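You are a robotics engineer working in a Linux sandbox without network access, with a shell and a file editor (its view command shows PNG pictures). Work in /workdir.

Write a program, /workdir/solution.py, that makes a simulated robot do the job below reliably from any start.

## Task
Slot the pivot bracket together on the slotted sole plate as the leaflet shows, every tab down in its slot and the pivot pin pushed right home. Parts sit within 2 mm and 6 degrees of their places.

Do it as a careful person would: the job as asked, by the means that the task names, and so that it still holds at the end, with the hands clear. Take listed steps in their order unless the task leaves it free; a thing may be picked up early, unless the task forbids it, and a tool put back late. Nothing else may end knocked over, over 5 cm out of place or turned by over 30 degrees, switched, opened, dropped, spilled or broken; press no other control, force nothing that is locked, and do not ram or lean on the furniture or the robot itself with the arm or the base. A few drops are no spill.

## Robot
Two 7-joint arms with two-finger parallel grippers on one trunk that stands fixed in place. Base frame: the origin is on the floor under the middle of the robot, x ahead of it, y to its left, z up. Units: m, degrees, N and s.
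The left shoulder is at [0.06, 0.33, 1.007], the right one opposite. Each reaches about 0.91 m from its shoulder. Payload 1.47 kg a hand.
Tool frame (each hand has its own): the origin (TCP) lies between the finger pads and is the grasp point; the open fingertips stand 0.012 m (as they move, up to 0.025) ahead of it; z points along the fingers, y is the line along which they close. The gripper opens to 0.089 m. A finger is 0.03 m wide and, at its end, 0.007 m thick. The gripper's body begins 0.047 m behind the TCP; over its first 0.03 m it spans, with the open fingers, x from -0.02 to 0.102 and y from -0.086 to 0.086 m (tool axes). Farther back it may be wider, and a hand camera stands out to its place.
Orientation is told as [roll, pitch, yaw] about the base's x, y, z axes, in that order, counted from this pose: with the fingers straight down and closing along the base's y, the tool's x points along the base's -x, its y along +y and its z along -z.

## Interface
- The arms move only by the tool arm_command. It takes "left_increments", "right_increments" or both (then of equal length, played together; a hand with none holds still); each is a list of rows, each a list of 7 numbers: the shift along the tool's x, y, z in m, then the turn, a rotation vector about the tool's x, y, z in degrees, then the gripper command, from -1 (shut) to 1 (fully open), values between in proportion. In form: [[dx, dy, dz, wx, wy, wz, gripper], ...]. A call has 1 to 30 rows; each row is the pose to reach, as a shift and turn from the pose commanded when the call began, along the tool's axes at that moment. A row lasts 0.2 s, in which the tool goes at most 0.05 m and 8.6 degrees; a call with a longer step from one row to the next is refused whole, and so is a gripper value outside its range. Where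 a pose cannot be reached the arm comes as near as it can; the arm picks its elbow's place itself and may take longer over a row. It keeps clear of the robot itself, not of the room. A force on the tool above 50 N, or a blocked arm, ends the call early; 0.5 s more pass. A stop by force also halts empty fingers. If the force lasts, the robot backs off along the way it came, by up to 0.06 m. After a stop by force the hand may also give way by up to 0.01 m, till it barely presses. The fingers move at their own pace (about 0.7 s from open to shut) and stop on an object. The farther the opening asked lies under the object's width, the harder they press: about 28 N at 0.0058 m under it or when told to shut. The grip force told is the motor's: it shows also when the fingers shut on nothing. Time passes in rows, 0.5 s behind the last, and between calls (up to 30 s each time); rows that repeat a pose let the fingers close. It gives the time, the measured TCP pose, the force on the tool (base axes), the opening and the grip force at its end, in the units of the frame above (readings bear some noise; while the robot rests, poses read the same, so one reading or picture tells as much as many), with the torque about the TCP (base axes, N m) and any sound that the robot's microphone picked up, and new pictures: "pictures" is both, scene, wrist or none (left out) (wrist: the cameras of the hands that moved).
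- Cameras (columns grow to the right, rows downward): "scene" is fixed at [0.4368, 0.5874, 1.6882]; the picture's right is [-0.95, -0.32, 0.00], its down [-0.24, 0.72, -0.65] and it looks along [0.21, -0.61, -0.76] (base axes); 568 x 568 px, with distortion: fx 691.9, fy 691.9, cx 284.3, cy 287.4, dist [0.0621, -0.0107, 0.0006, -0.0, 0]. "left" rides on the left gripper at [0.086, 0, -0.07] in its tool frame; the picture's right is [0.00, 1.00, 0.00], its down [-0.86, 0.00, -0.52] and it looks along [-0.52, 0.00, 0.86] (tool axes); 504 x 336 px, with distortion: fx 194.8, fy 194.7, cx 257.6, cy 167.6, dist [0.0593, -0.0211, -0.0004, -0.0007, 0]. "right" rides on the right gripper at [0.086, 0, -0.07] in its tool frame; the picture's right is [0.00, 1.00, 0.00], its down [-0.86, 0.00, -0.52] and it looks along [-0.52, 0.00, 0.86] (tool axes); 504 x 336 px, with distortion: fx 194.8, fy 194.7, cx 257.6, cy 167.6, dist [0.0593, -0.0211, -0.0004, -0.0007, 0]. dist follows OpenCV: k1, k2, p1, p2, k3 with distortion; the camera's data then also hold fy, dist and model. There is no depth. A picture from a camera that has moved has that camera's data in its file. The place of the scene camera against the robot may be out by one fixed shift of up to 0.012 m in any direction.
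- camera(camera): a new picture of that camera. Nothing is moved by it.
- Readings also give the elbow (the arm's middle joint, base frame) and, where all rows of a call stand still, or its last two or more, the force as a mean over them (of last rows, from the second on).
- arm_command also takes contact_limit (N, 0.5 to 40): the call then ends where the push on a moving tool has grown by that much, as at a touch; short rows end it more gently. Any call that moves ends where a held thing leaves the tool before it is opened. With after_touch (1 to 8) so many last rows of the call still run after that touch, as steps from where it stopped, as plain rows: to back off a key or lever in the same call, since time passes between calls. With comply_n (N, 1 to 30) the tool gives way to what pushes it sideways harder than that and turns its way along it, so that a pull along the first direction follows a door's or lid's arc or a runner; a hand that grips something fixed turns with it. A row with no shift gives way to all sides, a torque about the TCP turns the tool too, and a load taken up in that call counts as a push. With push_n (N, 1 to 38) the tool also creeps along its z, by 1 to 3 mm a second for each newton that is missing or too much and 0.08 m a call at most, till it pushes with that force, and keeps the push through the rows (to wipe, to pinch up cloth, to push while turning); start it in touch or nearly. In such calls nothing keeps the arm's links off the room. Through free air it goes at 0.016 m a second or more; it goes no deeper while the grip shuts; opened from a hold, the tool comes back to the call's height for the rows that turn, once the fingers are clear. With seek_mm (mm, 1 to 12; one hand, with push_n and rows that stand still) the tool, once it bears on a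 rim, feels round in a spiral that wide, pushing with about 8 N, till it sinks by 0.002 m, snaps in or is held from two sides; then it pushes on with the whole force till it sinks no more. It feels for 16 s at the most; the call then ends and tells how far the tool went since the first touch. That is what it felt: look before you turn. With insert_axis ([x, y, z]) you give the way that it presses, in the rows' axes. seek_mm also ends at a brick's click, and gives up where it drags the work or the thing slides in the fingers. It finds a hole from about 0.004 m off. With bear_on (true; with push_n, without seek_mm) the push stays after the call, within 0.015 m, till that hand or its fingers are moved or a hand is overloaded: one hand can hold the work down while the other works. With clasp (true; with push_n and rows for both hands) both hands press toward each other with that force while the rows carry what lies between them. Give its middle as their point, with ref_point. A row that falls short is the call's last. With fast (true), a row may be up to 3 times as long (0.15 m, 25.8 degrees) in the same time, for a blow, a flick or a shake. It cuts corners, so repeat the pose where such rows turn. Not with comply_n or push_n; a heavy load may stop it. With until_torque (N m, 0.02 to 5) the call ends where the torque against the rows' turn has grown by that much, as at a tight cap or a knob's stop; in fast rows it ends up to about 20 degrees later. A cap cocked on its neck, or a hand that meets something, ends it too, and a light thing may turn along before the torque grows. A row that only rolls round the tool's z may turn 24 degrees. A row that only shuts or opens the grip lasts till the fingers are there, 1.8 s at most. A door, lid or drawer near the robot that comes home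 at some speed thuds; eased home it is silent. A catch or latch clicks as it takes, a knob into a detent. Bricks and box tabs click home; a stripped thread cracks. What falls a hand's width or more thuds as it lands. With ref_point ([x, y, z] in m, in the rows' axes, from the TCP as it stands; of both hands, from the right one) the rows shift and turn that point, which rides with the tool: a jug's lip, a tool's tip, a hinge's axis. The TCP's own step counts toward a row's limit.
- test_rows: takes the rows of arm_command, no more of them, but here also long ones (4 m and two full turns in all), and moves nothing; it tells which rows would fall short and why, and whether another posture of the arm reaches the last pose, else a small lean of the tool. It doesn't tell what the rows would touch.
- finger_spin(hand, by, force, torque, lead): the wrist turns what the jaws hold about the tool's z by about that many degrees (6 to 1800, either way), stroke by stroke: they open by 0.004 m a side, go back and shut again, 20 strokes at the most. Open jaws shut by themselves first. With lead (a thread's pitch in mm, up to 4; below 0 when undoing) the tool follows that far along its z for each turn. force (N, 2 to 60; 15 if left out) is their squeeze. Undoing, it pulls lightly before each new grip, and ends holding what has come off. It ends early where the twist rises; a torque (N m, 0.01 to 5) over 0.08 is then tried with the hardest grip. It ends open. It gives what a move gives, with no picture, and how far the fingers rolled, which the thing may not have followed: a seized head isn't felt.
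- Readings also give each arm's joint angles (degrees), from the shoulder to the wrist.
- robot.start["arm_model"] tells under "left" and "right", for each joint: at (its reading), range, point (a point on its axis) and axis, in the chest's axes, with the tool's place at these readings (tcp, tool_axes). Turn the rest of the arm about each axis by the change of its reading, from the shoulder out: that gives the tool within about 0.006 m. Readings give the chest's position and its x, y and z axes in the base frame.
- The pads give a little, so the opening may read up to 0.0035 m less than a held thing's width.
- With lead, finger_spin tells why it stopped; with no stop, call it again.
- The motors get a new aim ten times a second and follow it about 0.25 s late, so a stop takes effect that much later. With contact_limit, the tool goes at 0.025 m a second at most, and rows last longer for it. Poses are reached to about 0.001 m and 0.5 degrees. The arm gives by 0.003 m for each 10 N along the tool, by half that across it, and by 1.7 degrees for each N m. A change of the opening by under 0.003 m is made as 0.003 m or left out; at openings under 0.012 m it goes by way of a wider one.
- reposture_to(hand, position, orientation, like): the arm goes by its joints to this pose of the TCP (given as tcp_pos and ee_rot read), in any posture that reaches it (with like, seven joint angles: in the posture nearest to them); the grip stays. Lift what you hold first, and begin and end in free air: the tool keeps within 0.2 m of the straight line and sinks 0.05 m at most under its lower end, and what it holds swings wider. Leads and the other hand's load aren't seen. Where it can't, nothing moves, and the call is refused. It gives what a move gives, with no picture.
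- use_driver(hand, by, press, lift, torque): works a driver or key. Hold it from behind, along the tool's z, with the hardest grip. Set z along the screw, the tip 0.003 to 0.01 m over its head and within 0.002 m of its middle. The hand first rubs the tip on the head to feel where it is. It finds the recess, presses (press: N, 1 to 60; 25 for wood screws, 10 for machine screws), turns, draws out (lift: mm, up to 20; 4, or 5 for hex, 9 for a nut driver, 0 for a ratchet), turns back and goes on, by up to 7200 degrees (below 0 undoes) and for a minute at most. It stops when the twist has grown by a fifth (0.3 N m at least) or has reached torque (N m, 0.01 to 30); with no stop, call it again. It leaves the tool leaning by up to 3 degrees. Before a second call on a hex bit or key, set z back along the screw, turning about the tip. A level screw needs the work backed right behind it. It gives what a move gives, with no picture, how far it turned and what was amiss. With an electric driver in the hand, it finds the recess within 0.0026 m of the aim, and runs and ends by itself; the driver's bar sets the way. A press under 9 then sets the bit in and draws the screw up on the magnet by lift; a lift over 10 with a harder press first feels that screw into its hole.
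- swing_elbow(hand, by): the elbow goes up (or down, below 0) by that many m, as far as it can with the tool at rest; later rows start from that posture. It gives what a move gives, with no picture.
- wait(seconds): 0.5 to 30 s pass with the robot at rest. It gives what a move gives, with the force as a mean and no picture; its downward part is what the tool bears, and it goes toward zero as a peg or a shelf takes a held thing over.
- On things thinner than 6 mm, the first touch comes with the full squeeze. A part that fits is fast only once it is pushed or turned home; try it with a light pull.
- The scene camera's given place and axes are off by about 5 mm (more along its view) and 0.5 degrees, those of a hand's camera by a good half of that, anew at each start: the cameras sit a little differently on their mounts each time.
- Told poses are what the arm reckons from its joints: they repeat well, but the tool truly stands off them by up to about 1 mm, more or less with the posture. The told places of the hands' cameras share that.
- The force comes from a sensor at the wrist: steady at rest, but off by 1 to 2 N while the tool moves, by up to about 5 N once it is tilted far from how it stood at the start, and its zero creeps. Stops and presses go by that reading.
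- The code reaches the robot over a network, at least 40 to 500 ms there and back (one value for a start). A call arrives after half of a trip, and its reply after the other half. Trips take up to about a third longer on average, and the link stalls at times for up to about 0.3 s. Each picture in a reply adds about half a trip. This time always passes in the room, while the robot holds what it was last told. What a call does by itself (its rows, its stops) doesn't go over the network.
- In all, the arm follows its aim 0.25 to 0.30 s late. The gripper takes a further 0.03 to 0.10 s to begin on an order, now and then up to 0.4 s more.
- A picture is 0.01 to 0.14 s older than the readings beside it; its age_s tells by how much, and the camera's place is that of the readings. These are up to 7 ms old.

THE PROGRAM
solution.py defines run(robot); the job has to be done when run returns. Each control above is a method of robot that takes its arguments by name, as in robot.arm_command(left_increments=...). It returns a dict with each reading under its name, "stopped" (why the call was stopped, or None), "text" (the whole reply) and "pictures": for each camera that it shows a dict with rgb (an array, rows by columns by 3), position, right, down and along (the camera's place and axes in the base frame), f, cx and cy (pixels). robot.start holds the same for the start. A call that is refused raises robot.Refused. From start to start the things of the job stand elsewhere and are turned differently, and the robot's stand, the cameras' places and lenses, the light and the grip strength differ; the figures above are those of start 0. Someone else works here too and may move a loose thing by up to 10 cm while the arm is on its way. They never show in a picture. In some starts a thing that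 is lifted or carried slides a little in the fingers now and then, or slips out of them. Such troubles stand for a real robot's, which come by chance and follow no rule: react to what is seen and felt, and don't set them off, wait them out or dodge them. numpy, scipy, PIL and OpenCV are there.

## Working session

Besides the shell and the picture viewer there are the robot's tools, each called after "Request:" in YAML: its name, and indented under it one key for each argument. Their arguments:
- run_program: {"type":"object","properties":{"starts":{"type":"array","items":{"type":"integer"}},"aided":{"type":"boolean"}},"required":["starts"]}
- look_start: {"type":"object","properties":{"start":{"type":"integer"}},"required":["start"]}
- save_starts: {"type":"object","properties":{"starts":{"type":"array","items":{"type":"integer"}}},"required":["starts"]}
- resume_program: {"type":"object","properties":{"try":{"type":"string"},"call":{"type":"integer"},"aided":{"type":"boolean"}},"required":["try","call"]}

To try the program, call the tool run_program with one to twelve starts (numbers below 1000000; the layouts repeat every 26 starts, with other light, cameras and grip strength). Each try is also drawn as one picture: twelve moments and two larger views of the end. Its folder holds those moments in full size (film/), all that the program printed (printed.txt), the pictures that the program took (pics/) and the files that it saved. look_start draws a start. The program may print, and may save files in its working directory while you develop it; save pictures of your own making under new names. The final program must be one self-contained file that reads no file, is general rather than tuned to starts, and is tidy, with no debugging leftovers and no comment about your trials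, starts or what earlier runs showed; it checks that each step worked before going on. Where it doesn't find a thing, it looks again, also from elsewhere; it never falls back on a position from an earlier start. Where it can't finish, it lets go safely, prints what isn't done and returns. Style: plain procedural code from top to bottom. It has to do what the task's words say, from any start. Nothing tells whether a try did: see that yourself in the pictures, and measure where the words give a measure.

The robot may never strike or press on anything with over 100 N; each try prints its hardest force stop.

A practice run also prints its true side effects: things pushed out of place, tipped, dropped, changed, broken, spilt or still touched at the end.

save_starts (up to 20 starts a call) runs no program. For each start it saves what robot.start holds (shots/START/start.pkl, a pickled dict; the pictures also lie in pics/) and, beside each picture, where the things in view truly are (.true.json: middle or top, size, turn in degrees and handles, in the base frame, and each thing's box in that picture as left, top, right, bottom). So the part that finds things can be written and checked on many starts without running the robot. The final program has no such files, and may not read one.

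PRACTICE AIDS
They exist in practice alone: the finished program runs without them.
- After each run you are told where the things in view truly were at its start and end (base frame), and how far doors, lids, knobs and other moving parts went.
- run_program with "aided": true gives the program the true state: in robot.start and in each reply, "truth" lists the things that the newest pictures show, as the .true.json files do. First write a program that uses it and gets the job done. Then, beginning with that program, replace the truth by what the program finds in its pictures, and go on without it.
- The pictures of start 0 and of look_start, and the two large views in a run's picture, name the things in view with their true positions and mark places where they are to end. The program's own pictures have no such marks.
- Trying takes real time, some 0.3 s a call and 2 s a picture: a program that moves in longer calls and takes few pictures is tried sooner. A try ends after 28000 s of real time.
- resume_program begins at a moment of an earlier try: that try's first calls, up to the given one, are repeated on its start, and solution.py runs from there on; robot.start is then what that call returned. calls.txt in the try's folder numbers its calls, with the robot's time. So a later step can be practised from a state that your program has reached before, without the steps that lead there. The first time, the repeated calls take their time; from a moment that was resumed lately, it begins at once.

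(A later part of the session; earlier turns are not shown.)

```bash
cd /workdir && cat src/a_geom.py src/b_shapes.py
```

```text
"""Slots the pivot bracket together on its sole plate.

Order of the leaflet: sole plate, four bosses, two long ribs, two cross ribs,
deck, two cheeks, pivot pin. The parts are found by fitting their outlines to
the pictures of the hand cameras, and are felt into their slots.
Lengths are in m unless a name or comment says mm; poses are 4 x 4 matrices.
"""
import heapq
import itertools

import cv2
import numpy as np
from scipy.ndimage import distance_transform_edt
from scipy.optimize import least_squares, linear_sum_assignment
from scipy.spatial import ConvexHull, cKDTree
from scipy.spatial.transform import Rotation

MM = 0.001
DEG = np.pi / 180
X, Y, Z = np.eye(3)


# ---------------------------------------------------------------- poses

def unit(v):
    v = np.asarray(v, float)
    return v / np.maximum(np.linalg.norm(v, axis=-1, keepdims=True), 1e-12)


def frame(axes, origin=(0, 0, 0)):
    pose = np.eye(4)
    pose[:3, :3], pose[:3, 3] = axes, origin
    return pose


def shift(*offset):
    return frame(np.eye(3), np.ravel(offset))


def turn(axis, degrees):
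    return frame(cv2.Rodrigues(unit(axis) * degrees * DEG)[0])


def twist(six):
    """The pose for a shift (first three) and a rotation vector (last three)."""
    return frame(cv2.Rodrigues(np.array(six[3:], float))[0], six[:3])


def untwist(pose):
    return np.r_[pose[:3, 3], Rotation.from_matrix(pose[:3, :3]).as_rotvec()]


def inverse(pose):
    return frame(pose[:3, :3].T, -pose[:3, :3].T @ pose[:3, 3])


def carry(pose, points):
    return np.asarray(points, float) @ pose[:3, :3].T + pose[:3, 3]


def apart(a, b):
    """Distance (m) and angle (degrees) between two poses."""
    six = untwist(inverse(a) @ b)
    return np.linalg.norm(six[:3]), np.linalg.norm(six[3:]) / DEG


def heading(pose):
    return np.arctan2(pose[1, 0], pose[0, 0]) / DEG


def tilt_of(pose):
    return np.arccos(np.clip(pose[2, 2], -1, 1)) / DEG


def flat_pose(x, y, z, yaw):
    return shift(x, y, z) @ turn(Z, yaw)


def levelled(pose, height):
    return flat_pose(*pose[:2, 3], height, heading(pose))


def between(a, b, share):
    six = untwist(inverse(a) @ b)
    return a @ twist(six * share)


def raised(pose, height):
    return shift(0, 0, height) @ pose


# ---------------------------------------------------------------- shapes of the kit
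# A solid is an outline (mm) drawn out along a third axis; a shape is a list of solids.

LYING = np.eye(3)
STANDING = np.array([X, Z, -Y]).T
END_ON = np.array([Y, Z, X]).T
CELL = 0.25


def arc(x, y, radius, start=0, end=360):
    steps = max(3, int(abs(end - start) / 15))
    angles = np.linspace(start, end, steps + 1)[:steps + (end - start != 360)] * DEG
    return list(zip(x + radius * np.cos(angles), y + radius * np.sin(angles)))


def oblong(x, y, length, width, corner=0):
    a, b = length / 2 - corner, width / 2 - corner
    corners = [(x + a, y + b), (x - a, y + b), (x - a, y - b), (x + a, y - b)]
    if not corner:
        return corners
    return [p for k, c in enumerate(corners) for p in arc(*c, corner, 90 * k, 90 * k + 90)]


def mirrored(half):
    return half + [(-u, v) for u, v in half[::-1]]


def solid(loops, low, high, axes=LYING, round_=None, faces=(0, 1)):
    """Samples a solid's edges and draws its section, for fitting, sight lines and clearances."""
    loops = [np.array(loop, float) for loop in loops]
    points, tangents = [], []
    for loop in loops:
        steps = np.roll(loop, -1, 0) - loop
        ways = unit(steps)
        for start, step, way, before in zip(loop, steps, ways, np.roll(ways, 1, 0)):
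            length = np.linalg.norm(step)
            sharp = way @ before < 0.8
            if sharp and high - low > 3:
                for share in (0.3, 0.5, 0.7):
                    points.append([*start, low + share * (high - low)])
                    tangents.append(Z)
            if sharp and length < 3:
                continue
            count = max(1, round(length / (2.5 if length < 40 else 4)))
            for share, face in itertools.product((np.arange(count) + 0.5) / count, faces):
                points.append([*(start + share * step), (low, high)[face]])
                tangents.append([*way, 0])
    corner = loops[0].min(0) - 1
    size = np.ceil((loops[0].max(0) + 1 - corner) / CELL).astype(int)
    section = np.zeros(size[::-1], np.uint8)
    for k, loop in enumerate(loops):
        cv2.fillPoly(section, [np.round((loop - corner) / CELL * 16).astype(np.int32)], int(k == 0), shift=4)
    return dict(place=frame(axes), corner=corner, section=cv2.erode(section, np.ones((3, 3), np.uint8)) > 0,
                distance=cv2.distanceTransform(1 - section, cv2.DIST_L2, 5) * CELL,
                low=np.r_[loops[0].min(0), low], high=np.r_[loops[0].max(0), high], round=round_,
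                points=np.array(points) @ axes.T * MM, tangents=np.array(tangents) @ axes.T)


def cylinder(radius, low, high, axes=LYING, bore=0, faces=(0, 1)):
    loops = [arc(0, 0, radius)] + ([arc(0, 0, bore)] if bore else [])
    return solid(loops, low, high, axes, radius, faces)


def block(x, y, z):
    """A box from its three ranges (mm)."""
    return solid([oblong(np.mean(x), np.mean(y), x[1] - x[0], y[1] - y[0])], *z, faces=(1,))


def moved(shape, pose):
    return [dict(body, place=pose @ body["place"], points=carry(pose, body["points"]),
                 tangents=body["tangents"] @ pose[:3, :3].T) for body in shape]


def at_mm(x, y, z, yaw=0):
    return flat_pose(x * MM, y * MM, z * MM, yaw)


FOUR = [(1, 1), (-1, 1), (-1, -1), (1, -1)]
CHEEK_SLOTS = [oblong(20 * s, 0, 5.5, 30.5) for s in (1, -1)]
SHAPES = {
    "sole": [solid([oblong(0, 0, 220, 140, 6)] + CHEEK_SLOTS
                   + [arc(92 * a, 52 * b, 7.8) for a, b in FOUR]
                   + [oblong(36 * a, 22 * b, 20.5, 5.5) for a, b in FOUR]
                   + [oblong(60 * a, 44 * b, 5.5, 16.5) for a, b in FOUR], -6, 0, faces=(1,))],
    "boss": [cylinder(12, 0, 15, bore=4.5), cylinder(7.5, -5, 0, bore=4.5, faces=(0,))],
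    "long rib": [solid([mirrored([(26, 0), (26, -3.5), (27.5, -5), (44.5, -5), (46, -3.5), (46, 0), (80, 0),
                                  (80, 40), (64.3, 40), (62.8, 38.5), (62.8, 19.7), (57.2, 19.7),
                                  (57.2, 38.5), (55.7, 40), (48, 40), (48, 43.5), (46.5, 45), (33.5, 45),
                                  (32, 43.5), (32, 40)])], -2.5, 2.5, STANDING)],
    "cross rib": [solid([mirrored([(17.7, 0), (19.2, 1.5), (19.2, 20.3), (24.8, 20.3), (24.8, 1.5), (26.3, 0),
                                   (36, 0), (36, -3.5), (37.5, -5), (50.5, -5), (52, -3.5), (52, 0), (58, 0),
                                   (58, 10), (32, 40)])], -2.5, 2.5, STANDING)],
    "deck": [solid([oblong(0, 0, 150, 60, 4)] + CHEEK_SLOTS
                   + [oblong(40 * a, 22 * b, 16.5, 5.5) for a, b in FOUR], 0, 6)],
    "cheek": [solid([[(-26, 0), (-15, 0), (-15, -48.5), (-13.5, -50), (13.5, -50), (15, -48.5), (15, 0), (26, 0)]
                     + arc(0, 30, 26, 0, 180), arc(0, 30, 8.4)], -2.5, 2.5, STANDING)],
    "pin": [cylinder(8, -65, 0, END_ON, faces=(0,)), cylinder(12, 0, 23.5, END_ON)],
    "rib rack": [block((-65, 65), y, (0, 20)) for y in ((-95, -78), (-72, -28), (-22, 22), (28, 72), (78, 95))],
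    "cheek rack": [block((-75, 75), y, (0, 28)) for y in ((-22, -3), (3, 22))],
    "deck stand": [block((-60, 60), (-17, 17), (-22, 0))],
    "pin cradle": [block(x, y, (-24, 2)) for x in ((-62, -54), (-12, -4)) for y in ((-13, -9), (9, 13))],
}
PIN_PLAN = [solid([[(-66, -8), (0, -8), (0, -12), (24, -12), (24, 12), (0, 12), (0, 8), (-66, 8)]], -1, 0, faces=(1,))]

# Height of each thing's origin over the bench as it is laid out, and what belongs with it there.
STANDS = {"sole": 0.006, "boss": 0.005, "deck": 0.022, "pin": 0.024, "rib rack": 0, "cheek rack": 0}
WITH_IT = {"rib rack": [("cross rib", at_mm(0, -75, 11)), ("cross rib", at_mm(0, -25, 11)),
                        ("long rib", at_mm(0, 25, 11)), ("long rib", at_mm(0, 75, 11))],
           "cheek rack": [("cheek", at_mm(-43, 0, 56)), ("cheek", at_mm(43, 0, 56))],
           "deck": [("deck stand", at_mm(0, 0, 0))], "pin": [("pin cradle", at_mm(0, 0, 0))]}

# Where the parts go, in the frame of the sole plate's top face, in the leaflet's order.
SEATS = {"boss": [at_mm(92 * a, 52 * b, 0) for a, b in FOUR],
         "long rib": [at_mm(0, 22, 0), at_mm(0, -22, 0)],
         "cross rib": [at_mm(60, 0, 0, 90), at_mm(-60, 0, 0, 90)],
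         "deck": [at_mm(0, 0, 40)],
         "cheek": [at_mm(20, 0, 46, 90), at_mm(-20, 0, 46, 90)],
         "pin": [at_mm(22.5, 0, 76), at_mm(-22.5, 0, 76, 180)]}
NEEDED = {"boss": 4, "long rib": 2, "cross rib": 2, "deck": 1, "cheek": 2, "pin": 1}
# Each part's centre of mass in its own frame.
MIDDLES = {name: np.array(point) * MM for name, point in (
    ("sole", (0, 0, -3)), ("boss", (0, 0, 7.5)), ("long rib", (0, 0, 19)), ("cross rib", (0, 0, 18)),
    ("deck", (0, 0, 3)), ("cheek", (0, 0, 6)), ("pin", (-13, 0, 0)))}
# A boss comes to rest upright, on the edges of spigot and flange, on its side or upside down.
BOSS_TILTS = np.array([0, 42, 90, 180])


def outline(name):
    return np.vstack([body["points"] for body in SHAPES[name]])


def twins(name, pose):
    """The poses in which the part is just the same."""
    return [pose @ turn(Z, yaw) for yaw in range(0, 360, {"boss": 15, "pin": 360}.get(name, 180))]


def resting(name, spot, attitude):
    """The pose of a part that is turned like the attitude and rests on this spot."""
    pose = frame(attitude[:3, :3]) @ shift(-MIDDLES[name])
    return shift(spot - carry(pose, outline(name))[:, 2].min() * Z) @ pose


def resting_boss(spot, yaw, tilt):
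    """The pose of a boss that rests on this spot with its top tilted toward the yaw."""
    return resting("boss", spot, turn(Z, yaw) @ turn(Y, tilt))
```

```bash
cd /workdir && cat src/d_move.py
```

```text
# ---------------------------------------------------------------- the robot

HANDS = ("left", "right")
HOMES = {"left": (0.44, 0.36), "right": (0.44, -0.3)}
DOWN = frame(np.diag([1.0, -1, -1]))
FULL_OPENING = 0.089
LONGEST_REACH = 0.642
# How far a part may hang down in the fingers once it has slid; so much room is kept between it and the work.
SLIDES = {"boss": 0.012, "long rib": 0.025, "cross rib": 0.02, "deck": 0.018, "cheek": 0.02, "pin": 0.014}
PLAIN_POSTURE = (0, -18, 0, 131, 0, 67, 0)
MOUNT = frame(np.array([Y, -unit([0.8556, 0, 0.5176]), unit([-0.5176, 0, 0.8556])]).T, (0.086, 0, -0.07))
state = {}


def begin(robot):
    state.clear()
    state.update(robot=robot, reading=robot.start, things=[], held={}, grip={}, arm={},
                 bench=0.74, side_fence=-0.43, far_fence=0.82, plate_near=False, work_in_doubt=False,
                 mount={hand: MOUNT for hand in HANDS}, opening={hand: FULL_OPENING for hand in HANDS})
    for hand in HANDS:
        model = robot.start["arm_model"][hand]
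        joints = np.array(model["point"]) + robot.start["chest position"]
        to_tcp = np.array(model["tcp"]) - model["point"][4]
        length = to_tcp @ unit(model["axis"][6])
        forearm = joints[4] - joints[3]
        state["arm"][hand] = dict(shoulder=joints[0], upper=np.linalg.norm(joints[3] - joints[0]), fore=np.linalg.norm(forearm),
                                  kink=np.arccos(abs(unit(forearm) @ unit(model["axis"][4]))),
                                  wrist_offset=np.sqrt(to_tcp @ to_tcp - length ** 2), tool_length=abs(length))


def tool_pose(hand):
    told = Rotation.from_euler("xyz", state["reading"][hand + "_ee_rot"], degrees=True).as_matrix()
    return frame(told @ np.diag([-1.0, 1, -1]), state["reading"][hand + "_tcp_pos"])


def finger_gap(hand):
    return state["reading"][hand + "_gripper_width"]


def held_pose(hand):
    return tool_pose(hand) @ state["held"][hand][1]


def has_lost_hold(hand):
    return finger_gap(hand) < state["grip"][hand] - 0.003


def to_wrist(hand, pose):
    """The line from the shoulder to the wrist that this tool pose needs."""
    arm, ahead = state["arm"][hand], pose[:3, 2]
    way = pose[:3, 3] - arm["tool_length"] * ahead - arm["shoulder"]
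    return way - arm["wrist_offset"] * unit(way - (way @ ahead) * ahead)


def stretch(hand, pose):
    return np.linalg.norm(to_wrist(hand, pose))


def wrist_and_elbow(hand, pose):
    """With the elbow up: how far the wrist is from straight, where it would flip over (degrees), and the elbow's place."""
    arm, way = state["arm"][hand], to_wrist(hand, pose)
    distance, along = np.linalg.norm(way), unit(way)
    up = unit(Z - along[2] * along)
    dip = np.arccos(min(1, (distance ** 2 + arm["fore"] ** 2 - arm["upper"] ** 2) / (2 * distance * arm["fore"])))
    down = np.arcsin(-pose[:3, 2] @ (np.cos(dip + arm["kink"]) * up + np.sin(dip + arm["kink"]) * along))
    aside = np.arcsin(np.linalg.det([pose[:3, 2], along, up]))
    return (down + 0.4 * abs(aside)) / DEG, arm["shoulder"] + way - arm["fore"] * (np.cos(dip) * along - np.sin(dip) * up)


def arm_at(hand, angles):
    """The tool's pose, the places of the joints and their axes at these joint angles."""
    model, link = state["robot"].start["arm_model"][hand], shift(state["robot"].start["chest position"])
    places, axes = [], []
    for angle, zero, point, axis in zip(angles, model["at"], np.array(model["point"]), model["axis"]):
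        places.append(carry(link, point))
        axes.append(link[:3, :3] @ axis)
        link = link @ shift(point) @ turn(axis, angle - zero) @ shift(-point)
    return link @ frame(np.transpose(model["tool_axes"]), model["tcp"]), np.array(places), np.array(axes)


def postures(hand, angles, poses, elbow_up=False):
    """Joint angles and elbow places along these tool poses, when the joints move as little as they can."""
    track, elbows = [], []
    for pose in poses:
        for share in (0.5, 1, 1):
            tool, places, axes = arm_at(hand, angles)
            rows = [np.cross(axes, tool[:3, 3] - places).T, axes.T]
            errors = [pose[:3, 3] - tool[:3, 3], untwist(pose @ inverse(tool))[3:]]
            if elbow_up:
                rows.append(0.3 * np.cross(axes, places[3] - places).T * (np.arange(7) < 3))
                errors.append(0.3 * (wrist_and_elbow(hand, pose)[1] - places[3]))
            rows = np.vstack(rows)
            angles = angles + share * np.linalg.solve(rows.T @ rows + 1e-4 * np.eye(7), rows.T @ np.concatenate(errors)) / DEG
        track.append(angles)
        elbows.append(places[3])
    return np.array(track), np.array(elbows)


def bearing(hand, point):
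    way = np.asarray(point) - state["arm"][hand]["shoulder"]
    return np.arctan2(way[1], way[0]) / DEG


def lean_and_spin(hand, pose):
    """The tool's lean from straight down (rotation vector) and its roll from camera-outward (degrees)."""
    axis = np.cross(-Z, pose[:3, 2])
    lean = unit(axis) * np.arccos(np.clip(-pose[2, 2], -1, 1))
    yaw = heading(twist(np.r_[0, 0, 0, -lean]) @ pose)
    return lean, (yaw - bearing(hand, pose[:3, 3]) + 180) % 360 - 180


def tool_at(hand, point, spin=0, lean=(0, 0, 0)):
    return twist(np.r_[point, lean]) @ turn(Z, bearing(hand, point) + spin) @ DOWN


def outward(hand, point, out, aside=0):
    """The lean that points the fingers away from the shoulder and to its left, by so many degrees."""
    return carry(turn(Z, bearing(hand, point)), [aside * DEG, -out * DEG, 0])


def arm_cost(hand, tools):
    """How awkward these tool poses are for the arm; infinite where it cannot take one of them safely."""
    spare = LONGEST_REACH - max(stretch(hand, tool) for tool in tools)
    spin = abs(lean_and_spin(hand, tools[0])[1]) if spare > 0 else np.inf
    if spin > 165:
        return np.inf
    bends, elbows = zip(*(wrist_and_elbow(hand, tool) for tool in tools))
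    wrist = state["arm"][hand]["shoulder"] + to_wrist(hand, tools[0])
    crowded = min(np.linalg.norm(point[:2] - HOMES[other_hand(hand)]) for point in (wrist, tools[0][:3, 3])) < 0.25
    cramped = stretch(hand, tools[0]) < 0.3 or min(elbow[1] for elbow in elbows) < state["side_fence"] + 0.085
    if crowded or cramped or min(bends) < 14:
        return np.inf
    return (spin / 130) ** 4 + (spin / 200) ** 2 + 2 * max(0, 1 - spare / 0.04) ** 2 + max(0, 2 - min(bends) / 15) ** 2


def within_reach(hand, pose):
    """The pose, leant outward about the TCP as far as the arm needs to get there."""
    for out in range(50):
        leant = twist(np.r_[pose[:3, 3], outward(hand, pose[:3, 3], out)]) @ frame(pose[:3, :3])
        if stretch(hand, leant) <= LONGEST_REACH:
            break
    return leant


def send(paths, aim=None, **options):
    """One call: takes each hand through its poses. Returns why it stopped early, or None.

    aim: the pose that was last commanded, where a touch has kept the tool from reaching it.
    """
    for hand, poses in paths.items():
        origin = inverse(tool_pose(hand) if aim is None else aim)
        grip = float(np.clip(2 * state["opening"][hand] / FULL_OPENING - 1, -1, 1))
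        options[hand + "_increments"] = [[*(untwist(origin @ pose) / [1, 1, 1, DEG, DEG, DEG]).tolist(), grip]
                                         for pose in poses]
    state["reading"] = state["robot"].arm_command(**options)
    state["work_in_doubt"] |= "thud" in str(state["reading"].get("heard"))
    if any(has_lost_hold(hand) for hand in state["held"]):
        raise RuntimeError("a part slipped out of the fingers")
    return state["reading"]["stopped"]


def rows_through(hand, corners, step=0.035):
    """Poses that lead from the tool's place through the corners in straight lines, one for each row."""
    poses, last = [], tool_pose(hand)
    for corner in corners:
        distance, angle = apart(last, corner)
        count = int(max(distance / step, angle / 7)) + 1
        poses += [between(last, corner, (k + 1) / count) for k in range(count)]
        last = corner
    return poses


def rows_off_wall(hand, poses, limit):
    """How many of these poses the arm passes before its elbow comes nearer to the wall than the limit."""
    near = postures(hand, state["reading"][hand + "_joint angles"], poses)[1][:, 1] < limit
    return near.argmax() if near.any() else len(poses)


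def follow(hand, corners, step=0.035, **options):
    """Goes through the poses in straight lines. Returns why it stopped early, or None."""
    poses = rows_through(hand, corners, step)
    limit = min(state["side_fence"] + 0.068, state["reading"][hand + "_elbow"][1] - 0.005)
    while poses:
        count = rows_off_wall(hand, poses[:30], limit)
        if not count:
            state["reading"] = state["robot"].swing_elbow(hand=hand, by=0.12)
            print("   elbow swung", state["reading"]["t"], state["reading"][hand + "_elbow"], state["reading"]["stopped"])  # DBG
            count = rows_off_wall(hand, poses[:30], limit)
        if not count:
            return "the elbow would meet the wall"
        distance, angle = apart(tool_pose(hand), poses[0])
        stopped = "fell behind" if distance > 0.049 or angle > 8.5 else send({hand: poses[:count]}, **options)
        if stopped:
            return stopped
        poses = poses[count:]
    return None


def set_fingers(openings):
    state["opening"].update(openings)
    return send({hand: [tool_pose(hand)] * 2 for hand in openings})


def look(hand):
    """A picture of the hand's camera, placed by the tool's pose and the camera's mount."""
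    view = make_view(state["robot"].camera(camera=hand)["pictures"][hand])
    tool = tool_pose(hand)
    view.update(hand=hand, tool=tool, pose=tool @ state["mount"][hand])
    mask_lumps(view, tool, gripper_lumps(finger_gap(hand))[:7])
    return view


# ---------------------------------------------------------------- keeping clear

def hand_points(width):
    """Points all over the hand's surface, in the tool frame."""
    key = "hand %d" % round(width / MM)
    if key not in state:
        points = []
        for lump in gripper_lumps(width):
            for a, b, c in lump[ConvexHull(lump).simplices]:
                count = int(max(np.linalg.norm([b - a, c - a, c - b], axis=1)) / 0.004) + 1
                u, v = np.array([(i, j) for i in range(count + 1) for j in range(count + 1 - i)]).T / count
                points.append(a + u[:, None] * (b - a) + v[:, None] * (c - a))
        points = np.vstack(points)
        spacing = np.where(points[:, 2:] > -0.02, 0.003, np.where(points[:, 2:] > -0.13, 0.006, 0.02))
        state[key] = points[np.unique(np.c_[np.round(points / spacing), spacing], axis=0, return_index=True)[1]]
    return state[key]


def others_than(*left_out):
    """(shape, pose) of the things that are known to stand on the bench."""
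    return [(SHAPES[thing["name"]], thing["pose"]) for thing in state["things"]
            if thing["known"] and not any(thing is other for other in left_out)]


def distances(points, things, far):
    """How far each point is from the nearest of the things, up to `far`."""
    least = np.full(len(points), far)
    low = np.flatnonzero(points[:, 2] < max([pose[2, 3] for _, pose in things], default=0) + 0.06 + far)
    for shape, pose in things:
        near = low[np.abs(points[low, :2] - pose[:2, 3]).max(1) < 0.135 + far]
        for body in shape if len(near) else ():
            local = carry(inverse(pose @ body["place"]), points[near]) / MM
            boxed = np.clip(local, body["low"], body["high"])
            cells = np.round((boxed[:, :2] - body["corner"]) / CELL).astype(int)
            beside = body["distance"][cells[:, 1], cells[:, 0]]
            least[near] = np.minimum(least[near], np.hypot(np.linalg.norm(local - boxed, axis=1), beside) * MM)
    return least


def clearance(points, things, far=0.03):
    """The least distance from the points to the things and the bench, up to `far`."""
    return min(points[:, 2].min() - state["bench"], distances(points, things, far).min())


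def fence_room(points):
    """Room to the wall beside the kit and to the leaflet, which leans back behind the farthest thing."""
    ahead = state["far_fence"] + 0.55 * (points[:, 2] - state["bench"]) - points[:, 0]
    return min(ahead.min(), points[:, 1].min() - state["side_fence"])


def way_up(tool):
    """The steepest direction in the plane of the pads: the way the hand comes to a part and leaves it."""
    return unit(Z - tool[2, 1] * tool[:3, 1])


def backed_off(tool, distance):
    return shift(distance * way_up(tool)) @ tool


def moving_points(hand):
    points = hand_points(max(finger_gap(hand), state["opening"][hand]))
    if hand in state["held"]:
        part, in_hand = state["held"][hand]
        points = np.vstack([points, carry(in_hand, outline(part["name"]))])
    return points


def swing(hand, start, goal, height):
    """Poses from above the start to above the goal, no lower than the height, never past the wrist's stop."""
    (lean_a, spin_a), (lean_b, spin_b) = lean_and_spin(hand, start), lean_and_spin(hand, goal)
    a, b = (np.r_[pose[:2, 3], max(pose[2, 3], height)] for pose in (start, goal))
    degrees = np.hypot(abs(spin_b - spin_a) + abs(bearing(hand, a) - bearing(hand, b)), np.linalg.norm(lean_b - lean_a) / DEG)
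    count = int(max(np.linalg.norm(b - a) / 0.03, degrees / 6.5)) + 1
    return [within_reach(hand, tool_at(hand, a + (b - a) * share, spin_a + (spin_b - spin_a) * share,
                                       lean_a + (lean_b - lean_a) * share)) for share in np.linspace(0, 1, count + 1)]


def crossing(hand, goal):
    """The swing from the tool's place to the goal at the lowest height that clears everything."""
    start, things, points = tool_pose(hand), others_than(), moving_points(hand)
    for height in min(start[2, 3], goal[2, 3]) + np.arange(0, 0.25, 0.015):
        across = swing(hand, start, goal, height)
        if all(clearance(carry(pose, points), things) > 0.014 for pose in across):
            break
    return across


def move(hand, corners, step=0.035):
    stopped = follow(hand, corners, step)
    distance, angle = apart(tool_pose(hand), corners[-1])
    if stopped or distance > 0.012 or angle > 5:
        raise RuntimeError("a move was cut short (%s)" % (stopped or "out of reach").split(";")[0])


def home_pose(hand):
    return tool_at(hand, (*HOMES[hand], state["bench"] + 0.25))


def well_above(hand, pose):
    return within_reach(hand, raised(pose, max(0, state["bench"] + 0.21 - pose[2, 3])))


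def go_by_joints(hand, pose):
    """Rises clear of everything and takes the arm to a high pose by its joints, with the elbow up."""
    if tool_pose(hand)[2, 3] < state["bench"] + 0.2:
        move(hand, [well_above(hand, tool_pose(hand))])
    like = postures(hand, PLAIN_POSTURE, [home_pose(hand)] * 2 + swing(hand, home_pose(hand), pose, 0), elbow_up=True)[0][-1]
    angles = Rotation.from_matrix(pose[:3, :3] @ np.diag([-1.0, 1, -1])).as_euler("xyz", degrees=True)
    state["reading"] = state["robot"].reposture_to(hand=hand, position=pose[:3, 3].tolist(), orientation=angles.tolist(),
                                                   like=like.tolist())


def park(*hands):
    for hand in hands:
        if apart(tool_pose(hand), home_pose(hand))[0] > 0.02:
            try:
                go_by_joints(hand, home_pose(hand))
            except (RuntimeError, state["robot"].Refused):
                move(hand, crossing(hand, home_pose(hand)))


def keeps_posture(hand, poses):
    """Whether the arm would pass these poses with its elbow up, clear of the wall and of its joints' stops."""
    track, elbows = postures(hand, state["reading"][hand + "_joint angles"], poses)
    low, high = np.transpose(state["robot"].start["arm_model"][hand]["range"])
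    strays = np.linalg.norm(elbows - [wrist_and_elbow(hand, pose)[1] for pose in poses], axis=1)
    return strays.max() < 0.08 and elbows[:, 1].min() > state["side_fence"] + 0.085 and np.all((track > low) & (track < high))


def travel(hand, goal):
    """Takes the empty hand up, across and down to the goal."""
    across = crossing(hand, goal)
    if not keeps_posture(hand, rows_through(hand, across + [goal])):
        go_by_joints(hand, well_above(hand, goal))
        print("   by joints", hand, state["reading"]["t"], np.round(state["reading"][hand + "_joint angles"]), np.round(state["reading"][hand + "_elbow"] - wrist_and_elbow(hand, tool_pose(hand))[1], 3), six(tool_pose(hand), well_above(hand, goal)), state["reading"]["stopped"])  # DBG
        across = []
    move(hand, across + [goal])
    if apart(tool_pose(hand), goal)[0] > 0.002:
        move(hand, [goal])


def level_legs(first, last, yaw, share, aside):
    """Poses of a part at height zero, along two straight legs that meet so far along and aside of the direct way."""
    tip = untwist(turn(Z, -yaw) @ frame(last[:3, :3] @ first[:3, :3].T))
    a, b = first[:3, 3] * [1, 1, 0], last[:3, 3] * [1, 1, 0]
    via = a + share * (b - a) + aside * unit(np.cross(Z, b - a))
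    legs = []
    for begin, end, since, until in ((a, via, 0, share), (via, b, share, 1)):
        degrees = (until - since) * np.hypot(yaw, np.linalg.norm(tip) / DEG)
        count = int(max(np.linalg.norm(end - begin) / 0.008, degrees / 3)) + 2
        legs.append([shift(point) @ turn(Z, yaw * done) @ twist(tip * done) @ frame(first[:3, :3])
                     for point, done in zip(np.linspace(begin, end, count), np.linspace(since, until, count))])
    return legs


def clears_if_slid(points, slide, things):
    lowered = np.c_[points[:, :2], np.maximum(points[:, 2] - slide, state["bench"] + 0.002)]
    return distances(lowered, things, 0.004).min() > 0.002


def carrying_legs(hand, start, goal):
    """Two level stretches of tool poses that take the held part from over the start to over the goal.

    The way is kept low, short, off the bosses and back from the bench's edge, in case the part is lost on it.
    """
    part, in_hand = state["held"][hand]
    things, points, body = others_than(), moving_points(hand), outline(part["name"])
    work = others_than(*(thing for thing in state["things"] if thing["seat"] is None and thing["name"] not in ("sole", "boss")))
    bosses = np.array([pose[:2, 3] for shape, pose in work if shape is SHAPES["boss"]] + [(0, 0)])
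    margin, shyness = (0.004, 4) if part["name"] == "boss" else (0.006, 0.5)
    first, last = start @ in_hand, goal @ in_hand
    yaw = np.diff([bearing(hand, tool[:3, 3]) + lean_and_spin(hand, tool)[1] for tool in (start, goal)])[0]
    lowest, queue = min(first[2, 3], last[2, 3]), []
    for share, aside in itertools.product((0.15, 0.4, 0.6, 0.85), (0, 0.025, -0.025, 0.05, -0.05, 0.08, -0.08, 0.12, -0.12)):
        legs, risks = level_legs(first, last, yaw, share, aside), []
        for leg in legs:
            gaps = np.array([np.linalg.norm(carry(pose, body[::5])[:, None, :2] - bosses, axis=2).min() for pose in leg])
            brink = np.maximum(0, 0.64 - np.array([pose[0, 3] for pose in leg])) / 0.05
            risks.append(0.015 + apart(leg[0], leg[-1])[0] * np.mean(1 + shyness * (gaps < 0.024) + brink))
        queue.append((0.025 * sum(risks), len(queue), legs, risks, np.zeros(2), 0))
    heapq.heapify(queue)
    while queue:
        cost, index, legs, risks, rises, cleared = heapq.heappop(queue)
        tools = [[raised(pose, lowest + rise) @ inverse(in_hand) for pose in leg] for leg, rise in zip(legs, rises)]
        while cleared < 2 and all(stretch(hand, tool) < LONGEST_REACH + 0.003
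                                  and wrist_and_elbow(hand, tool)[1][1] > state["side_fence"] + 0.08
                                  and clears_if_slid(carry(tool @ in_hand, body), SLIDES[part["name"]], work)
                                  and clears_if_slid(carry(tool @ in_hand, body), SLIDES["boss"], things)
                                  and clearance(carry(tool, points), things, 0.012) > margin
                                  for offset in (0, 2, 1, 3) for tool in tools[cleared][::1 - 2 * cleared][offset::4]):
            cleared += 1
        if cleared == 2:
            return tools
        rises[cleared] += 0.006
        if rises[cleared] < abs(last[2, 3] - first[2, 3]) + 0.12:
            heapq.heappush(queue, (cost + 0.006 * risks[cleared], index, legs, risks, rises, cleared))
    return [swing(hand, start, goal, max(start[2, 3], goal[2, 3]) + 0.08)]


def carry_to(hand, goal, lift):
    """Lifts the held part by so much and brings the tool to the goal."""
    corners = [within_reach(hand, raised(tool_pose(hand), lift))]
    legs = carrying_legs(hand, corners[0], goal)
    print("   carry heights", [round((l[0][2, 3] - corners[0][2, 3]) / MM) for l in legs], "goal %.0f" % ((goal - corners[0])[2, 3] / MM), "via", np.round(legs[0][-1][:2, 3], 3))  # DBG
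    for leg in legs:
        move(hand, corners + leg[:1], step=0.01)
        move(hand, leg[2:-1:2] + leg[-1:], step=0.018)
        corners = []
    if apart(tool_pose(hand), goal)[0] > 0.002:
        move(hand, [goal], step=0.012)


def other_hand(hand):
    return HANDS[hand == "left"]
```

```bash
cd /workdir && cat src/g_handle.py src/h_plate.py
```

```text
# ---------------------------------------------------------------- picking up and putting in

UNITS = np.array([MM, MM, MM, DEG, DEG, DEG])
STIFFNESS = np.array([4, 4, 4, 0.8, 0.8, 0.8])    # of the arm, in N per mm and N m per degree
BEARABLE = np.array([3, 3, 3, 0.3, 0.3, 0.3])     # N and N m that do not yet shift the sole plate
# The quick and the slow sweep that find a part's slots: which of its six freedoms, and by how many mm or degrees.
SWEEPS = {"boss": ((0, 1.3), (1, 1.3)), "long rib": ((1, 1), (5, 0.6)), "cross rib": ((1, 1), (5, 0.7)),
          "deck": ((1, 1), (5, 0.6)), "cheek": ((3, 1.3), (5, 1.2)), "pin": ((0, 1.5), (1, 1.5))}


def grip(hand, part, pose, hold):
    """Brings the fingers round a part that has this pose and shuts them; the pads centre and square it."""
    grasp = pose @ hold["tool"]
    set_fingers({hand: hold["width"] + PLAY})
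    move(hand, [backed_off(grasp, 0.035)])
    if follow(hand, [grasp], contact_limit=6) and apart(tool_pose(hand), grasp)[0] > 0.002:
        raise RuntimeError("the fingers met something on their way to the " + part["name"])
    set_fingers({hand: 0})
    if abs(finger_gap(hand) - hold["width"]) > 0.002:
        raise RuntimeError("the fingers missed the " + part["name"])
    off = untwist(inverse(tool_pose(hand)) @ grasp) * [1, 0, 1, 0, 1, 0]
    state["held"][hand], state["grip"][hand] = (part, twist(off) @ inverse(hold["tool"])), finger_gap(hand)


def take(way):
    """Goes over the part, makes sure that it is still there, and grips it."""
    part, hand, hold, pose = way["part"], way["hand"], way["hold"], way["pose"]
    name, things = part["name"], others_than()
    print("   == " + name, hand, np.round(pose[:3, 3], 3), "lean", round(180 - tilt_of(pose @ hold["tool"])), "w", hold["width"], "cost %.1f" % way["cost"], "to", np.round(way["goal"][:3, 3], 3))  # DBG
    park(*HANDS)
    for height in np.arange(0.05, 0.15, 0.01):
        over = within_reach(hand, backed_off(pose @ hold["tool"], height))
        if clearance(carry(over, hand_points(FULL_OPENING)), things) > 0.008:
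            break
    state["opening"][hand] = FULL_OPENING
    travel(hand, over)
    level = flat_pose(*pose[:3, 3], heading(pose))
    starts = [shift(0.003 * aside) @ level for aside in ([0 * X, X, -X, Y, -Y] if name == "boss" else [0 * X])]
    found = best_fit(moved(SHAPES[name], inverse(level) @ pose), starts, [look(hand)], (3, 3, 0.7, 0, 0, 2),
                     others_than(part), (4, 2.5, 1.5, 1.2))
    print("   part fit", name, round(found["match"], 2), found["count"], six(level, found["pose"]))  # DBG
    lose(part)
    if found["match"] < (0.35 if part["astray"] else 0.48):
        raise RuntimeError("the %s is not where it was" % name)
    part["pose"] = levelled(found["pose"], level[2, 3]) @ inverse(level) @ pose
    grip(hand, part, part["pose"], hold)


def let_go(hand):
    state["held"].pop(hand, None)
    set_fingers({hand: min(finger_gap(hand) + PLAY, FULL_OPENING)})
    move(hand, [within_reach(hand, backed_off(tool_pose(hand), 0.045))], step=0.015)


def wrench_on(hand):
    return np.array([state["reading"][hand + "_force"], state["reading"][hand + "_torque"]])


def feel_in(hand, goal, way_out, tare, patience, drops_home=False):
    """Works the held part to its goal in short steps, led by the force; whether it got there.

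    Poses are kept as offsets from the goal, in mm and degrees, with z along the way out. While the
    part sinks it gives way to what touches it; where it bears on a rim it is swept to and fro.
    A part that drops home by itself is there as soon as it has entered.
    """
    part, in_hand = state["held"][hand]
    out = way_out @ goal[:3, :3]
    lean = twist(np.r_[0, 0, 0, unit(np.cross(Z, out)) * np.arccos(np.clip(out[2], -1, 1))])
    goal, in_hand = goal @ lean, in_hand @ lean
    quick, slow = np.zeros((2, 6))
    (first, quick[first]), (second, slow[second]) = SWEEPS[part["name"]]
    unswept = (quick == 0) & (slow == 0) & (np.arange(6) < 2)
    aim = untwist(inverse(goal) @ tool_pose(hand) @ in_hand) / UNITS
    middle, level, stuck = np.zeros(6), np.inf, 0
    while True:
        now = untwist(inverse(goal) @ tool_pose(hand) @ in_hand) / UNITS
        force, torque = (wrench_on(hand) - tare) @ goal[:3, :3]
        push = np.r_[force, torque + np.cross(carry(inverse(goal), tool_pose(hand)[:3, 3]) - now[:3] * MM, force)]
        level, stuck = (now[2], 0) if now[2] < level - 0.4 else (level, stuck + 1)
        print("      feel", stuck, np.round(now, 1), np.round(push[:3], 1), np.round(push[3:], 2))  # DBG
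        deep = now[2] < 2.3
        if deep and drops_home:
            return True
        home = deep and stuck > 0 and push[2] > 4
        over = home or stuck > patience + 4 * deep or now[2] < -6
        wanted, limit = middle, BEARABLE.copy()
        if over:
            limit[:] = 0
        elif stuck > 2 and not deep:
            size, phase = min(0.7 + stuck / 50, 1.8), 2 * np.pi * (stuck - 2)
            wanted = middle + size * (quick * np.sin(phase / 13) + slow * np.sin(phase / 47))
        elif np.linalg.norm(force) > 1.3:
            limit[:2] = 0
            middle[unswept] = now[unswept]
        error = (wanted - now) * (np.abs(wanted - now) > [0.25, 0.25, 0, 0, 0, 0])
        gain = 0.7 if stuck or np.linalg.norm(force) > 1.3 else 0.45
        new = aim + np.clip(gain * error, (push - limit) / STIFFNESS, (push + limit) / STIFFNESS)
        press = 0.5 if over else 5.5 if deep or stuck % 13 == 2 else 3.2
        new[2] = aim[2] + (push[2] - press) / 2.5 if stuck or over else now[2] - np.clip(now[2] + 0.5, 1.2, 3)
        stopped = send({hand: [goal @ twist(new * UNITS) @ inverse(in_hand)]}, goal @ twist(aim * UNITS) @ inverse(in_hand))
        if stopped:
            raise RuntimeError("the %s could not be put in (%s)" % (part["name"], stopped.split(";")[0]))
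        if over:
            return home
        aim = new


def set_down(hand, goal, lift):
    """Carries the held part to a place on the bench or in its rack and leaves it there."""
    part, in_hand = state["held"][hand]
    carry_to(hand, raised(goal, LIFTS[part["name"]]) @ inverse(in_hand), lift)
    feel_in(hand, goal, Z, wrench_on(hand), 20, part["name"] != "boss")
    part.update(pose=goal, known=part["name"] == "boss" and tilt_of(goal) < 1)
    let_go(hand)


def watch(watcher):
    """A picture by one hand's camera of what the other one holds."""
    view, hand = look(watcher), other_hand(watcher)
    mask_lumps(view, tool_pose(hand), gripper_lumps(finger_gap(hand)))
    return view


def watching_poses(watcher):
    """Poses from which this hand's camera sees the face of the part in the other hand, the best first."""
    hand = other_hand(watcher)
    pose, busy = held_pose(hand), cKDTree(carry(tool_pose(hand), moving_points(hand)))
    things, points, options = others_than(), hand_points(FULL_OPENING)[::3], []
    for distance, spin, out, aside, glance in itertools.product(
            (0.24, 0.3), (0, 50, -50, 100, -100), (10, 30, 50, 70), (0, 25, -25, 50, -50), (0, 28, -28)):
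        camera = gaze(watcher, pose[:3, 3], distance, spin, out, aside) @ MOUNT @ turn(Y, glance)
        sight, tool = unit(pose[:3, 3] - camera[:3, 3]) @ pose[:3, :3], camera @ inverse(MOUNT)
        facing = np.hypot(*sight[:2]) if state["held"][hand][0]["name"] == "boss" else abs(sight[1])
        if facing > 0.35:
            options.append((arm_cost(watcher, [tool]) / 15 + distance + abs(glance) / 400 - min(facing, 0.65), tool))
    for cost, tool in sorted(options, key=lambda option: option[0]):
        placed = carry(tool, points)
        if (cost < np.inf and fence_room(placed) > 0.05 and clearance(placed, things) > 0.02
                and all(busy.query(carry(on_way, points), distance_upper_bound=0.06)[0].min() > 0.06
                        for on_way in swing(watcher, tool, home_pose(watcher), 0)[::2])):
            yield tool


def side_views(hand):
    """A picture of the held part's face by the other hand's camera, if that hand has room."""
    watcher = other_hand(hand)
    state["opening"][watcher] = FULL_OPENING
    for tool in itertools.islice(watching_poses(watcher), 5):
        try:
            travel(watcher, tool)
        except (RuntimeError, state["robot"].Refused):
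            park(watcher)
            continue
        view = watch(watcher)
        travel(watcher, home_pose(watcher))
        view["pose"] = sole_pose() @ inverse(fit_work([view])) @ view["pose"]
        return [view]
    return []


def measure_hold(hand, views):
    """Finds out from the hand's own picture and these views how the part sits in the fingers; whether it could be seen.

    The part may have slid down in them or pivoted between the pads.
    """
    if not views:
        return False
    part, pads = state["held"][hand][0], tool_pose(hand) @ shift(0, 0, 0.015)
    at_pads, views, fits = inverse(pads) @ held_pose(hand), views + [look(hand)], []
    for tilts in ((0, 6, -6), [tilt for tilt in range(-70, 71, 10) if tilt]):
        starts = [backed_off(pads, -down) @ turn(Y, tilt) for down in (0, 0.005, 0.01) for tilt in tilts]
        fits.append(best_fit(moved(SHAPES[part["name"]], at_pads), starts, views, (6, 0.5, 6, 0.2, 6, 0.3), others_than()))
        if fits[-1]["match"] > 0.5 or part["name"] == "boss":
            break
    found = max(fits, key=lambda found: found["match"] * min(1, found["count"] / 100))
    print("  hold", part["name"], len(views), round(found["match"], 2), found["count"], six(held_pose(hand), found["pose"] @ at_pads))  # DBG
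    seen = found["match"] > 0.4 and found["count"] > 30
    if seen:
        state["held"][hand] = (part, inverse(tool_pose(hand)) @ found["pose"] @ at_pads)
    return seen


def hand_over(way):
    """Holds the part up for the other hand, which takes it."""
    giver, taker, part = way["hand"], other_hand(way["hand"]), way["part"]
    carry_to(giver, way["meeting"] @ inverse(state["held"][giver][1]), LIFTS[part["name"]])
    state["opening"][taker] = FULL_OPENING
    travel(taker, held_pose(giver) @ way["second"]["tool"] @ shift(0, 0, -0.08))
    if not measure_hold(giver, [watch(taker)]) or apart(held_pose(giver), way["meeting"])[1] > 15:
        raise RuntimeError("the %s has turned in the fingers" % part["name"])
    grip(taker, part, held_pose(giver), way["second"])
    let_go(giver)
    park(giver)


def line_up(hand, seat):
    """Looks at the held part and the plate together and sets the part just before its seat; gives the goal."""
    (part, in_hand), view = state["held"][hand], look(hand)
    name = part["name"]
    held = fit(SHAPES[name], held_pose(hand), [view], (3, 1, 3, 0.2, 3, 0.3), (6, 4, 2.5, 1.5, 1.2))
    print("   held fit", name, round(held["match"], 2), held["count"], six(held_pose(hand), held["pose"]))  # DBG
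    in_hand = shift(0, (inverse(tool_pose(hand)) @ held["pose"] - in_hand)[1, 3], 0) @ in_hand
    state["held"][hand] = (part, in_hand)
    put_sole(levelled(fit_work([view]), sole_pose()[2, 3]))
    ready = before_seat(name, sole_pose() @ seat, STANDOFFS[name])
    distance, angle = apart(held_pose(hand), ready)
    if distance > 0.0015 or angle > 0.8:
        move(hand, [ready @ inverse(in_hand)], step=0.005)
    return sole_pose() @ seat


def put_in(hand, goal):
    """Carries the held part to its seat, feels it home, lets go and checks that it sits."""
    part, in_hand = state["held"][hand]
    name, seat = part["name"], inverse(sole_pose()) @ goal
    way_out = (before_seat(name, goal, 1) - goal)[:3, 3]
    carry_to(hand, before_seat(name, goal, STANDOFFS[name]) @ inverse(in_hand), LIFTS[name])
    if state["work_in_doubt"]:
        raise RuntimeError("something was heard to fall")
    tare = wrench_on(hand)
    for attempt in range(3):
        if attempt or part["astray"] and name != "boss":
            measure_hold(hand, side_views(hand))
        goal = line_up(hand, seat)
        if feel_in(hand, goal, way_out, tare, 4, name == "boss"):
            break
        measure_hold(hand, side_views(hand))
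        off = (held_pose(hand) - goal)[:3, 3]
        in_line = np.linalg.norm(np.cross(off, way_out)) < 0.0025 and apart(held_pose(hand), goal)[1] < 3
        if (in_line or attempt) and feel_in(hand, goal, way_out, tare, 60, name == "boss"):
            break
        move(hand, [shift(way_out * (STANDOFFS[name] - (held_pose(hand) - goal)[:3, 3] @ way_out)) @ tool_pose(hand)], 0.003)
    else:
        raise RuntimeError("the %s would not go in" % name)
    print("   in", name, hand, attempt, six(goal, held_pose(hand)))  # DBG
    part.update(pose=goal, seat=seat, known=True)
    let_go(hand)
    check_seat(part, way_out, look(hand))


def carry_out(way):
    """Takes a part and brings it to its goal, which is its seat or else a spot on the bench."""
    part, hand = way["part"], way["hand"]
    part["tries"].append((hand, way["hold"]["tool"]))
    take(way)
    if "meeting" in way:
        hand_over(way)
        hand = other_hand(hand)
    if is_on_plate(way["goal"][:3, 3]):
        put_in(hand, way["goal"])
    else:
        set_down(hand, way["goal"], LIFTS[part["name"]])
    part["tries"].clear()


def check_seat(part, way_out, view):
    """A glance at the part that was just seated and at the bosses; any doubt calls for a look from all round."""
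    slack = (4, 0.5, 0.5, 0.5, 2, 2) if part["name"] == "pin" else (0.5, 0.5, 4, 2, 2, 0.5)
    found = fit(SHAPES[part["name"]], part["pose"], [view], slack, (5, 3, 2, 1.5, 1.2), others_than(part))
    shares = [brass_share(view, boss["pose"], others_than(boss)) for boss in things_named("boss") if boss["seat"] is not None]
    print("   seat fit", part["name"], round(found["match"], 2), found["count"], six(part["pose"], found["pose"]), [s if s is None else round(s, 2) for s in shares])  # DBG
    if (found["match"] < 0.45 or (found["pose"] - part["pose"])[:3, 3] @ way_out > 0.002
            or any(share is not None and share < 0.2 for share in shares)):
        state["work_in_doubt"] = True


# ---------------------------------------------------------------- drawing the plate within reach

PLATE_RIM = np.array([(x, y, z) for x in range(-110, 111, 10) for y in range(-70, 71, 10) for z in (-3, 14)
                      if abs(x) == 110 or abs(y) == 70]) * MM
FINGER_CORNER = DOWN @ turn(Y, 40) @ shift(0.015, 0, -finger_tip(0))


def pick_options(part):
    """(cost, hand, hold) for each way in which an arm reaches the part, easiest first."""
    name = part["name"]
    options = [(hold["cost"] + min(arm_cost(hand, [pose @ hold["tool"], raised(pose, LIFTS[name]) @ hold["tool"]])
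                                   for pose in twins(name, part["pose"])), hand, hold["tool"])
               for hand in HANDS for hold in usual_holds(name)]
    return sorted((option for option in options if option[0] < np.inf), key=lambda option: option[0])


def building_cost(sole, options):
    """How hard the arms would find it to fill the seats of a plate that lies so."""
    total = 0
    for name, parts in options.items():
        costs = np.full((len(parts), len(SEATS[name])), 50.0)
        for row, col in np.ndindex(costs.shape):
            for cost, hand, hold in parts[row]:
                for pose in twins(name, sole @ SEATS[name][col]) if cost < costs[row, col] else ():
                    tools = [pose @ hold, before_seat(name, pose, STANDOFFS[name]) @ hold]
                    costs[row, col] = min(costs[row, col], cost + 1.5 * arm_cost(hand, tools))
        total += costs[linear_sum_assignment(costs)].sum()
    return total


def in_the_way(route, point):
    """Whether a boss at this point would be touched by the plate."""
    return any(np.linalg.norm(np.maximum(np.abs(carry(inverse(pose), point)[:2]) - (0.11, 0.07), 0)) < 0.019 for pose in route)


def plate_routes():
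    """Ways to slide the plate toward the robot, as lists of poses, the best first; staying put is one of them."""
    start, yaw = sole_pose()[:3, 3], heading(sole_pose())
    bosses = things_named("boss")
    fixed = others_than(*bosses, *things_named("sole"))
    options = {name: [pick_options(part) for part in things_named(name)] for name in NEEDED if name != "boss"}
    routes = []
    for dx, dy, swing_by in itertools.product(np.arange(0, 0.6 - start[0], -0.02), np.arange(-0.03, 0.07, 0.03), (0, 20, -20)):
        route = [flat_pose(start[0] + dx * s, start[1] + dy * s, start[2], yaw + swing_by * s) for s in np.linspace(0, 1, 7)]
        effort = np.hypot(dx, dy) / 0.08 + abs(swing_by) / 40
        if effort > 0.01:
            rooms = [distances(carry(pose, PLATE_RIM), fixed, 0.03).min() for pose in route[::2]]
            if min(rooms) < min(0.012, rooms[0] - 0.001) or rooms[-1] < 0.02 or carry(route[-1], PLATE_RIM)[:, 0].min() < 0.51:
                continue
            effort += 0.5 + 0.7 * sum(in_the_way(route, boss["pose"][:3, 3]) for boss in bosses)
        routes.append((effort + building_cost(route[-1], options), route))
    return [route for _, route in sorted(routes, key=lambda entry: entry[0])]


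def finger_paths(route):
    """Poses for both hands that draw the plate along the route by two of its corner holes, or None."""
    things = others_than(*things_named("sole"), *things_named("boss"))
    choices = {hand: [] for hand in HANDS}
    for hand, seat in itertools.product(HANDS, SEATS["boss"]):
        holes = [(pose @ seat)[:3, 3] for pose in route]
        tools = [flat_pose(*hole, bearing(hand, hole)) @ FINGER_CORNER for hole in holes]
        if max(stretch(hand, tool) for tool in tools) < LONGEST_REACH - 0.02:
            choices[hand].append((3 * holes[0][0] + max(room_cost(raised(tool, 0.002), 0, things) for tool in tools[::3]), tools))
    points = hand_points(0)[::3]
    for left, right in sorted(itertools.product(*choices.values()), key=lambda pair: pair[0][0] + pair[1][0]):
        pairs = list(zip(left[1], right[1]))[::3]
        if left[0] + right[0] < np.inf and all(
                a[1, 3] - b[1, 3] > 0.07 and cKDTree(carry(a, points)).query(carry(b, points))[0].min() > 0.035 for a, b in pairs):
            return {"left": left[1], "right": right[1]}
    return None


def slide_plate(route, paths):
    park(*HANDS)
    for hand in HANDS:
        state["opening"][hand] = 0
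        travel(hand, raised(paths[hand][0], 0.015))
        for _ in range(2):
            follow(hand, [raised(paths[hand][0], -0.009)], contact_limit=4)
            if tool_pose(hand)[2, 3] < paths[hand][0][2, 3] - 0.0012:
                break
        else:
            raise RuntimeError("a fingertip did not find its hole in the sole plate")
    offsets = {hand: shift(tool_pose(hand)[:3, 3] - paths[hand][0][:3, 3] - 0.004 * Z) for hand in HANDS}
    stopped = send({hand: [offsets[hand] @ between(a, b, share) for a, b in zip(tools, tools[1:]) for share in (0.25, 0.5, 0.75, 1)]
                    for hand, tools in paths.items()})
    behind = np.mean([tool_pose(hand)[:2, 3] - (offsets[hand] @ paths[hand][-1])[:2, 3] for hand in HANDS], 0)
    put_sole(shift(*behind, 0) @ route[-1])
    send({hand: [raised(tool_pose(hand), up) for up in (0.01, 0.025, 0.05)] for hand in HANDS})
    if stopped:
        raise RuntimeError("the sole plate stuck")


def clearing_way(boss, route):
    """A way to stand a boss where the plate will not sweep, or None."""
    return fetching_way(boss, lambda spot: not any(in_the_way(route, spot + 0.012 * way) for way in (X, -X, Y, -Y)))


def bring_plate_near():
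    """One step toward having the plate where the arms can build on it. It is slid while bare, as it may jolt."""
    for route in plate_routes()[:12]:
        if np.allclose(route[0], route[-1]):
            break
        paths = finger_paths(route)
        ways = [clearing_way(boss, route) for boss in things_named("boss") if paths and in_the_way(route, boss["pose"][:3, 3])]
        if paths and all(ways):
            if ways:
                return carry_out(ways[0])
            slide_plate(route, paths)
            state["work_in_doubt"] = True
            break
    state["plate_near"] = True
```

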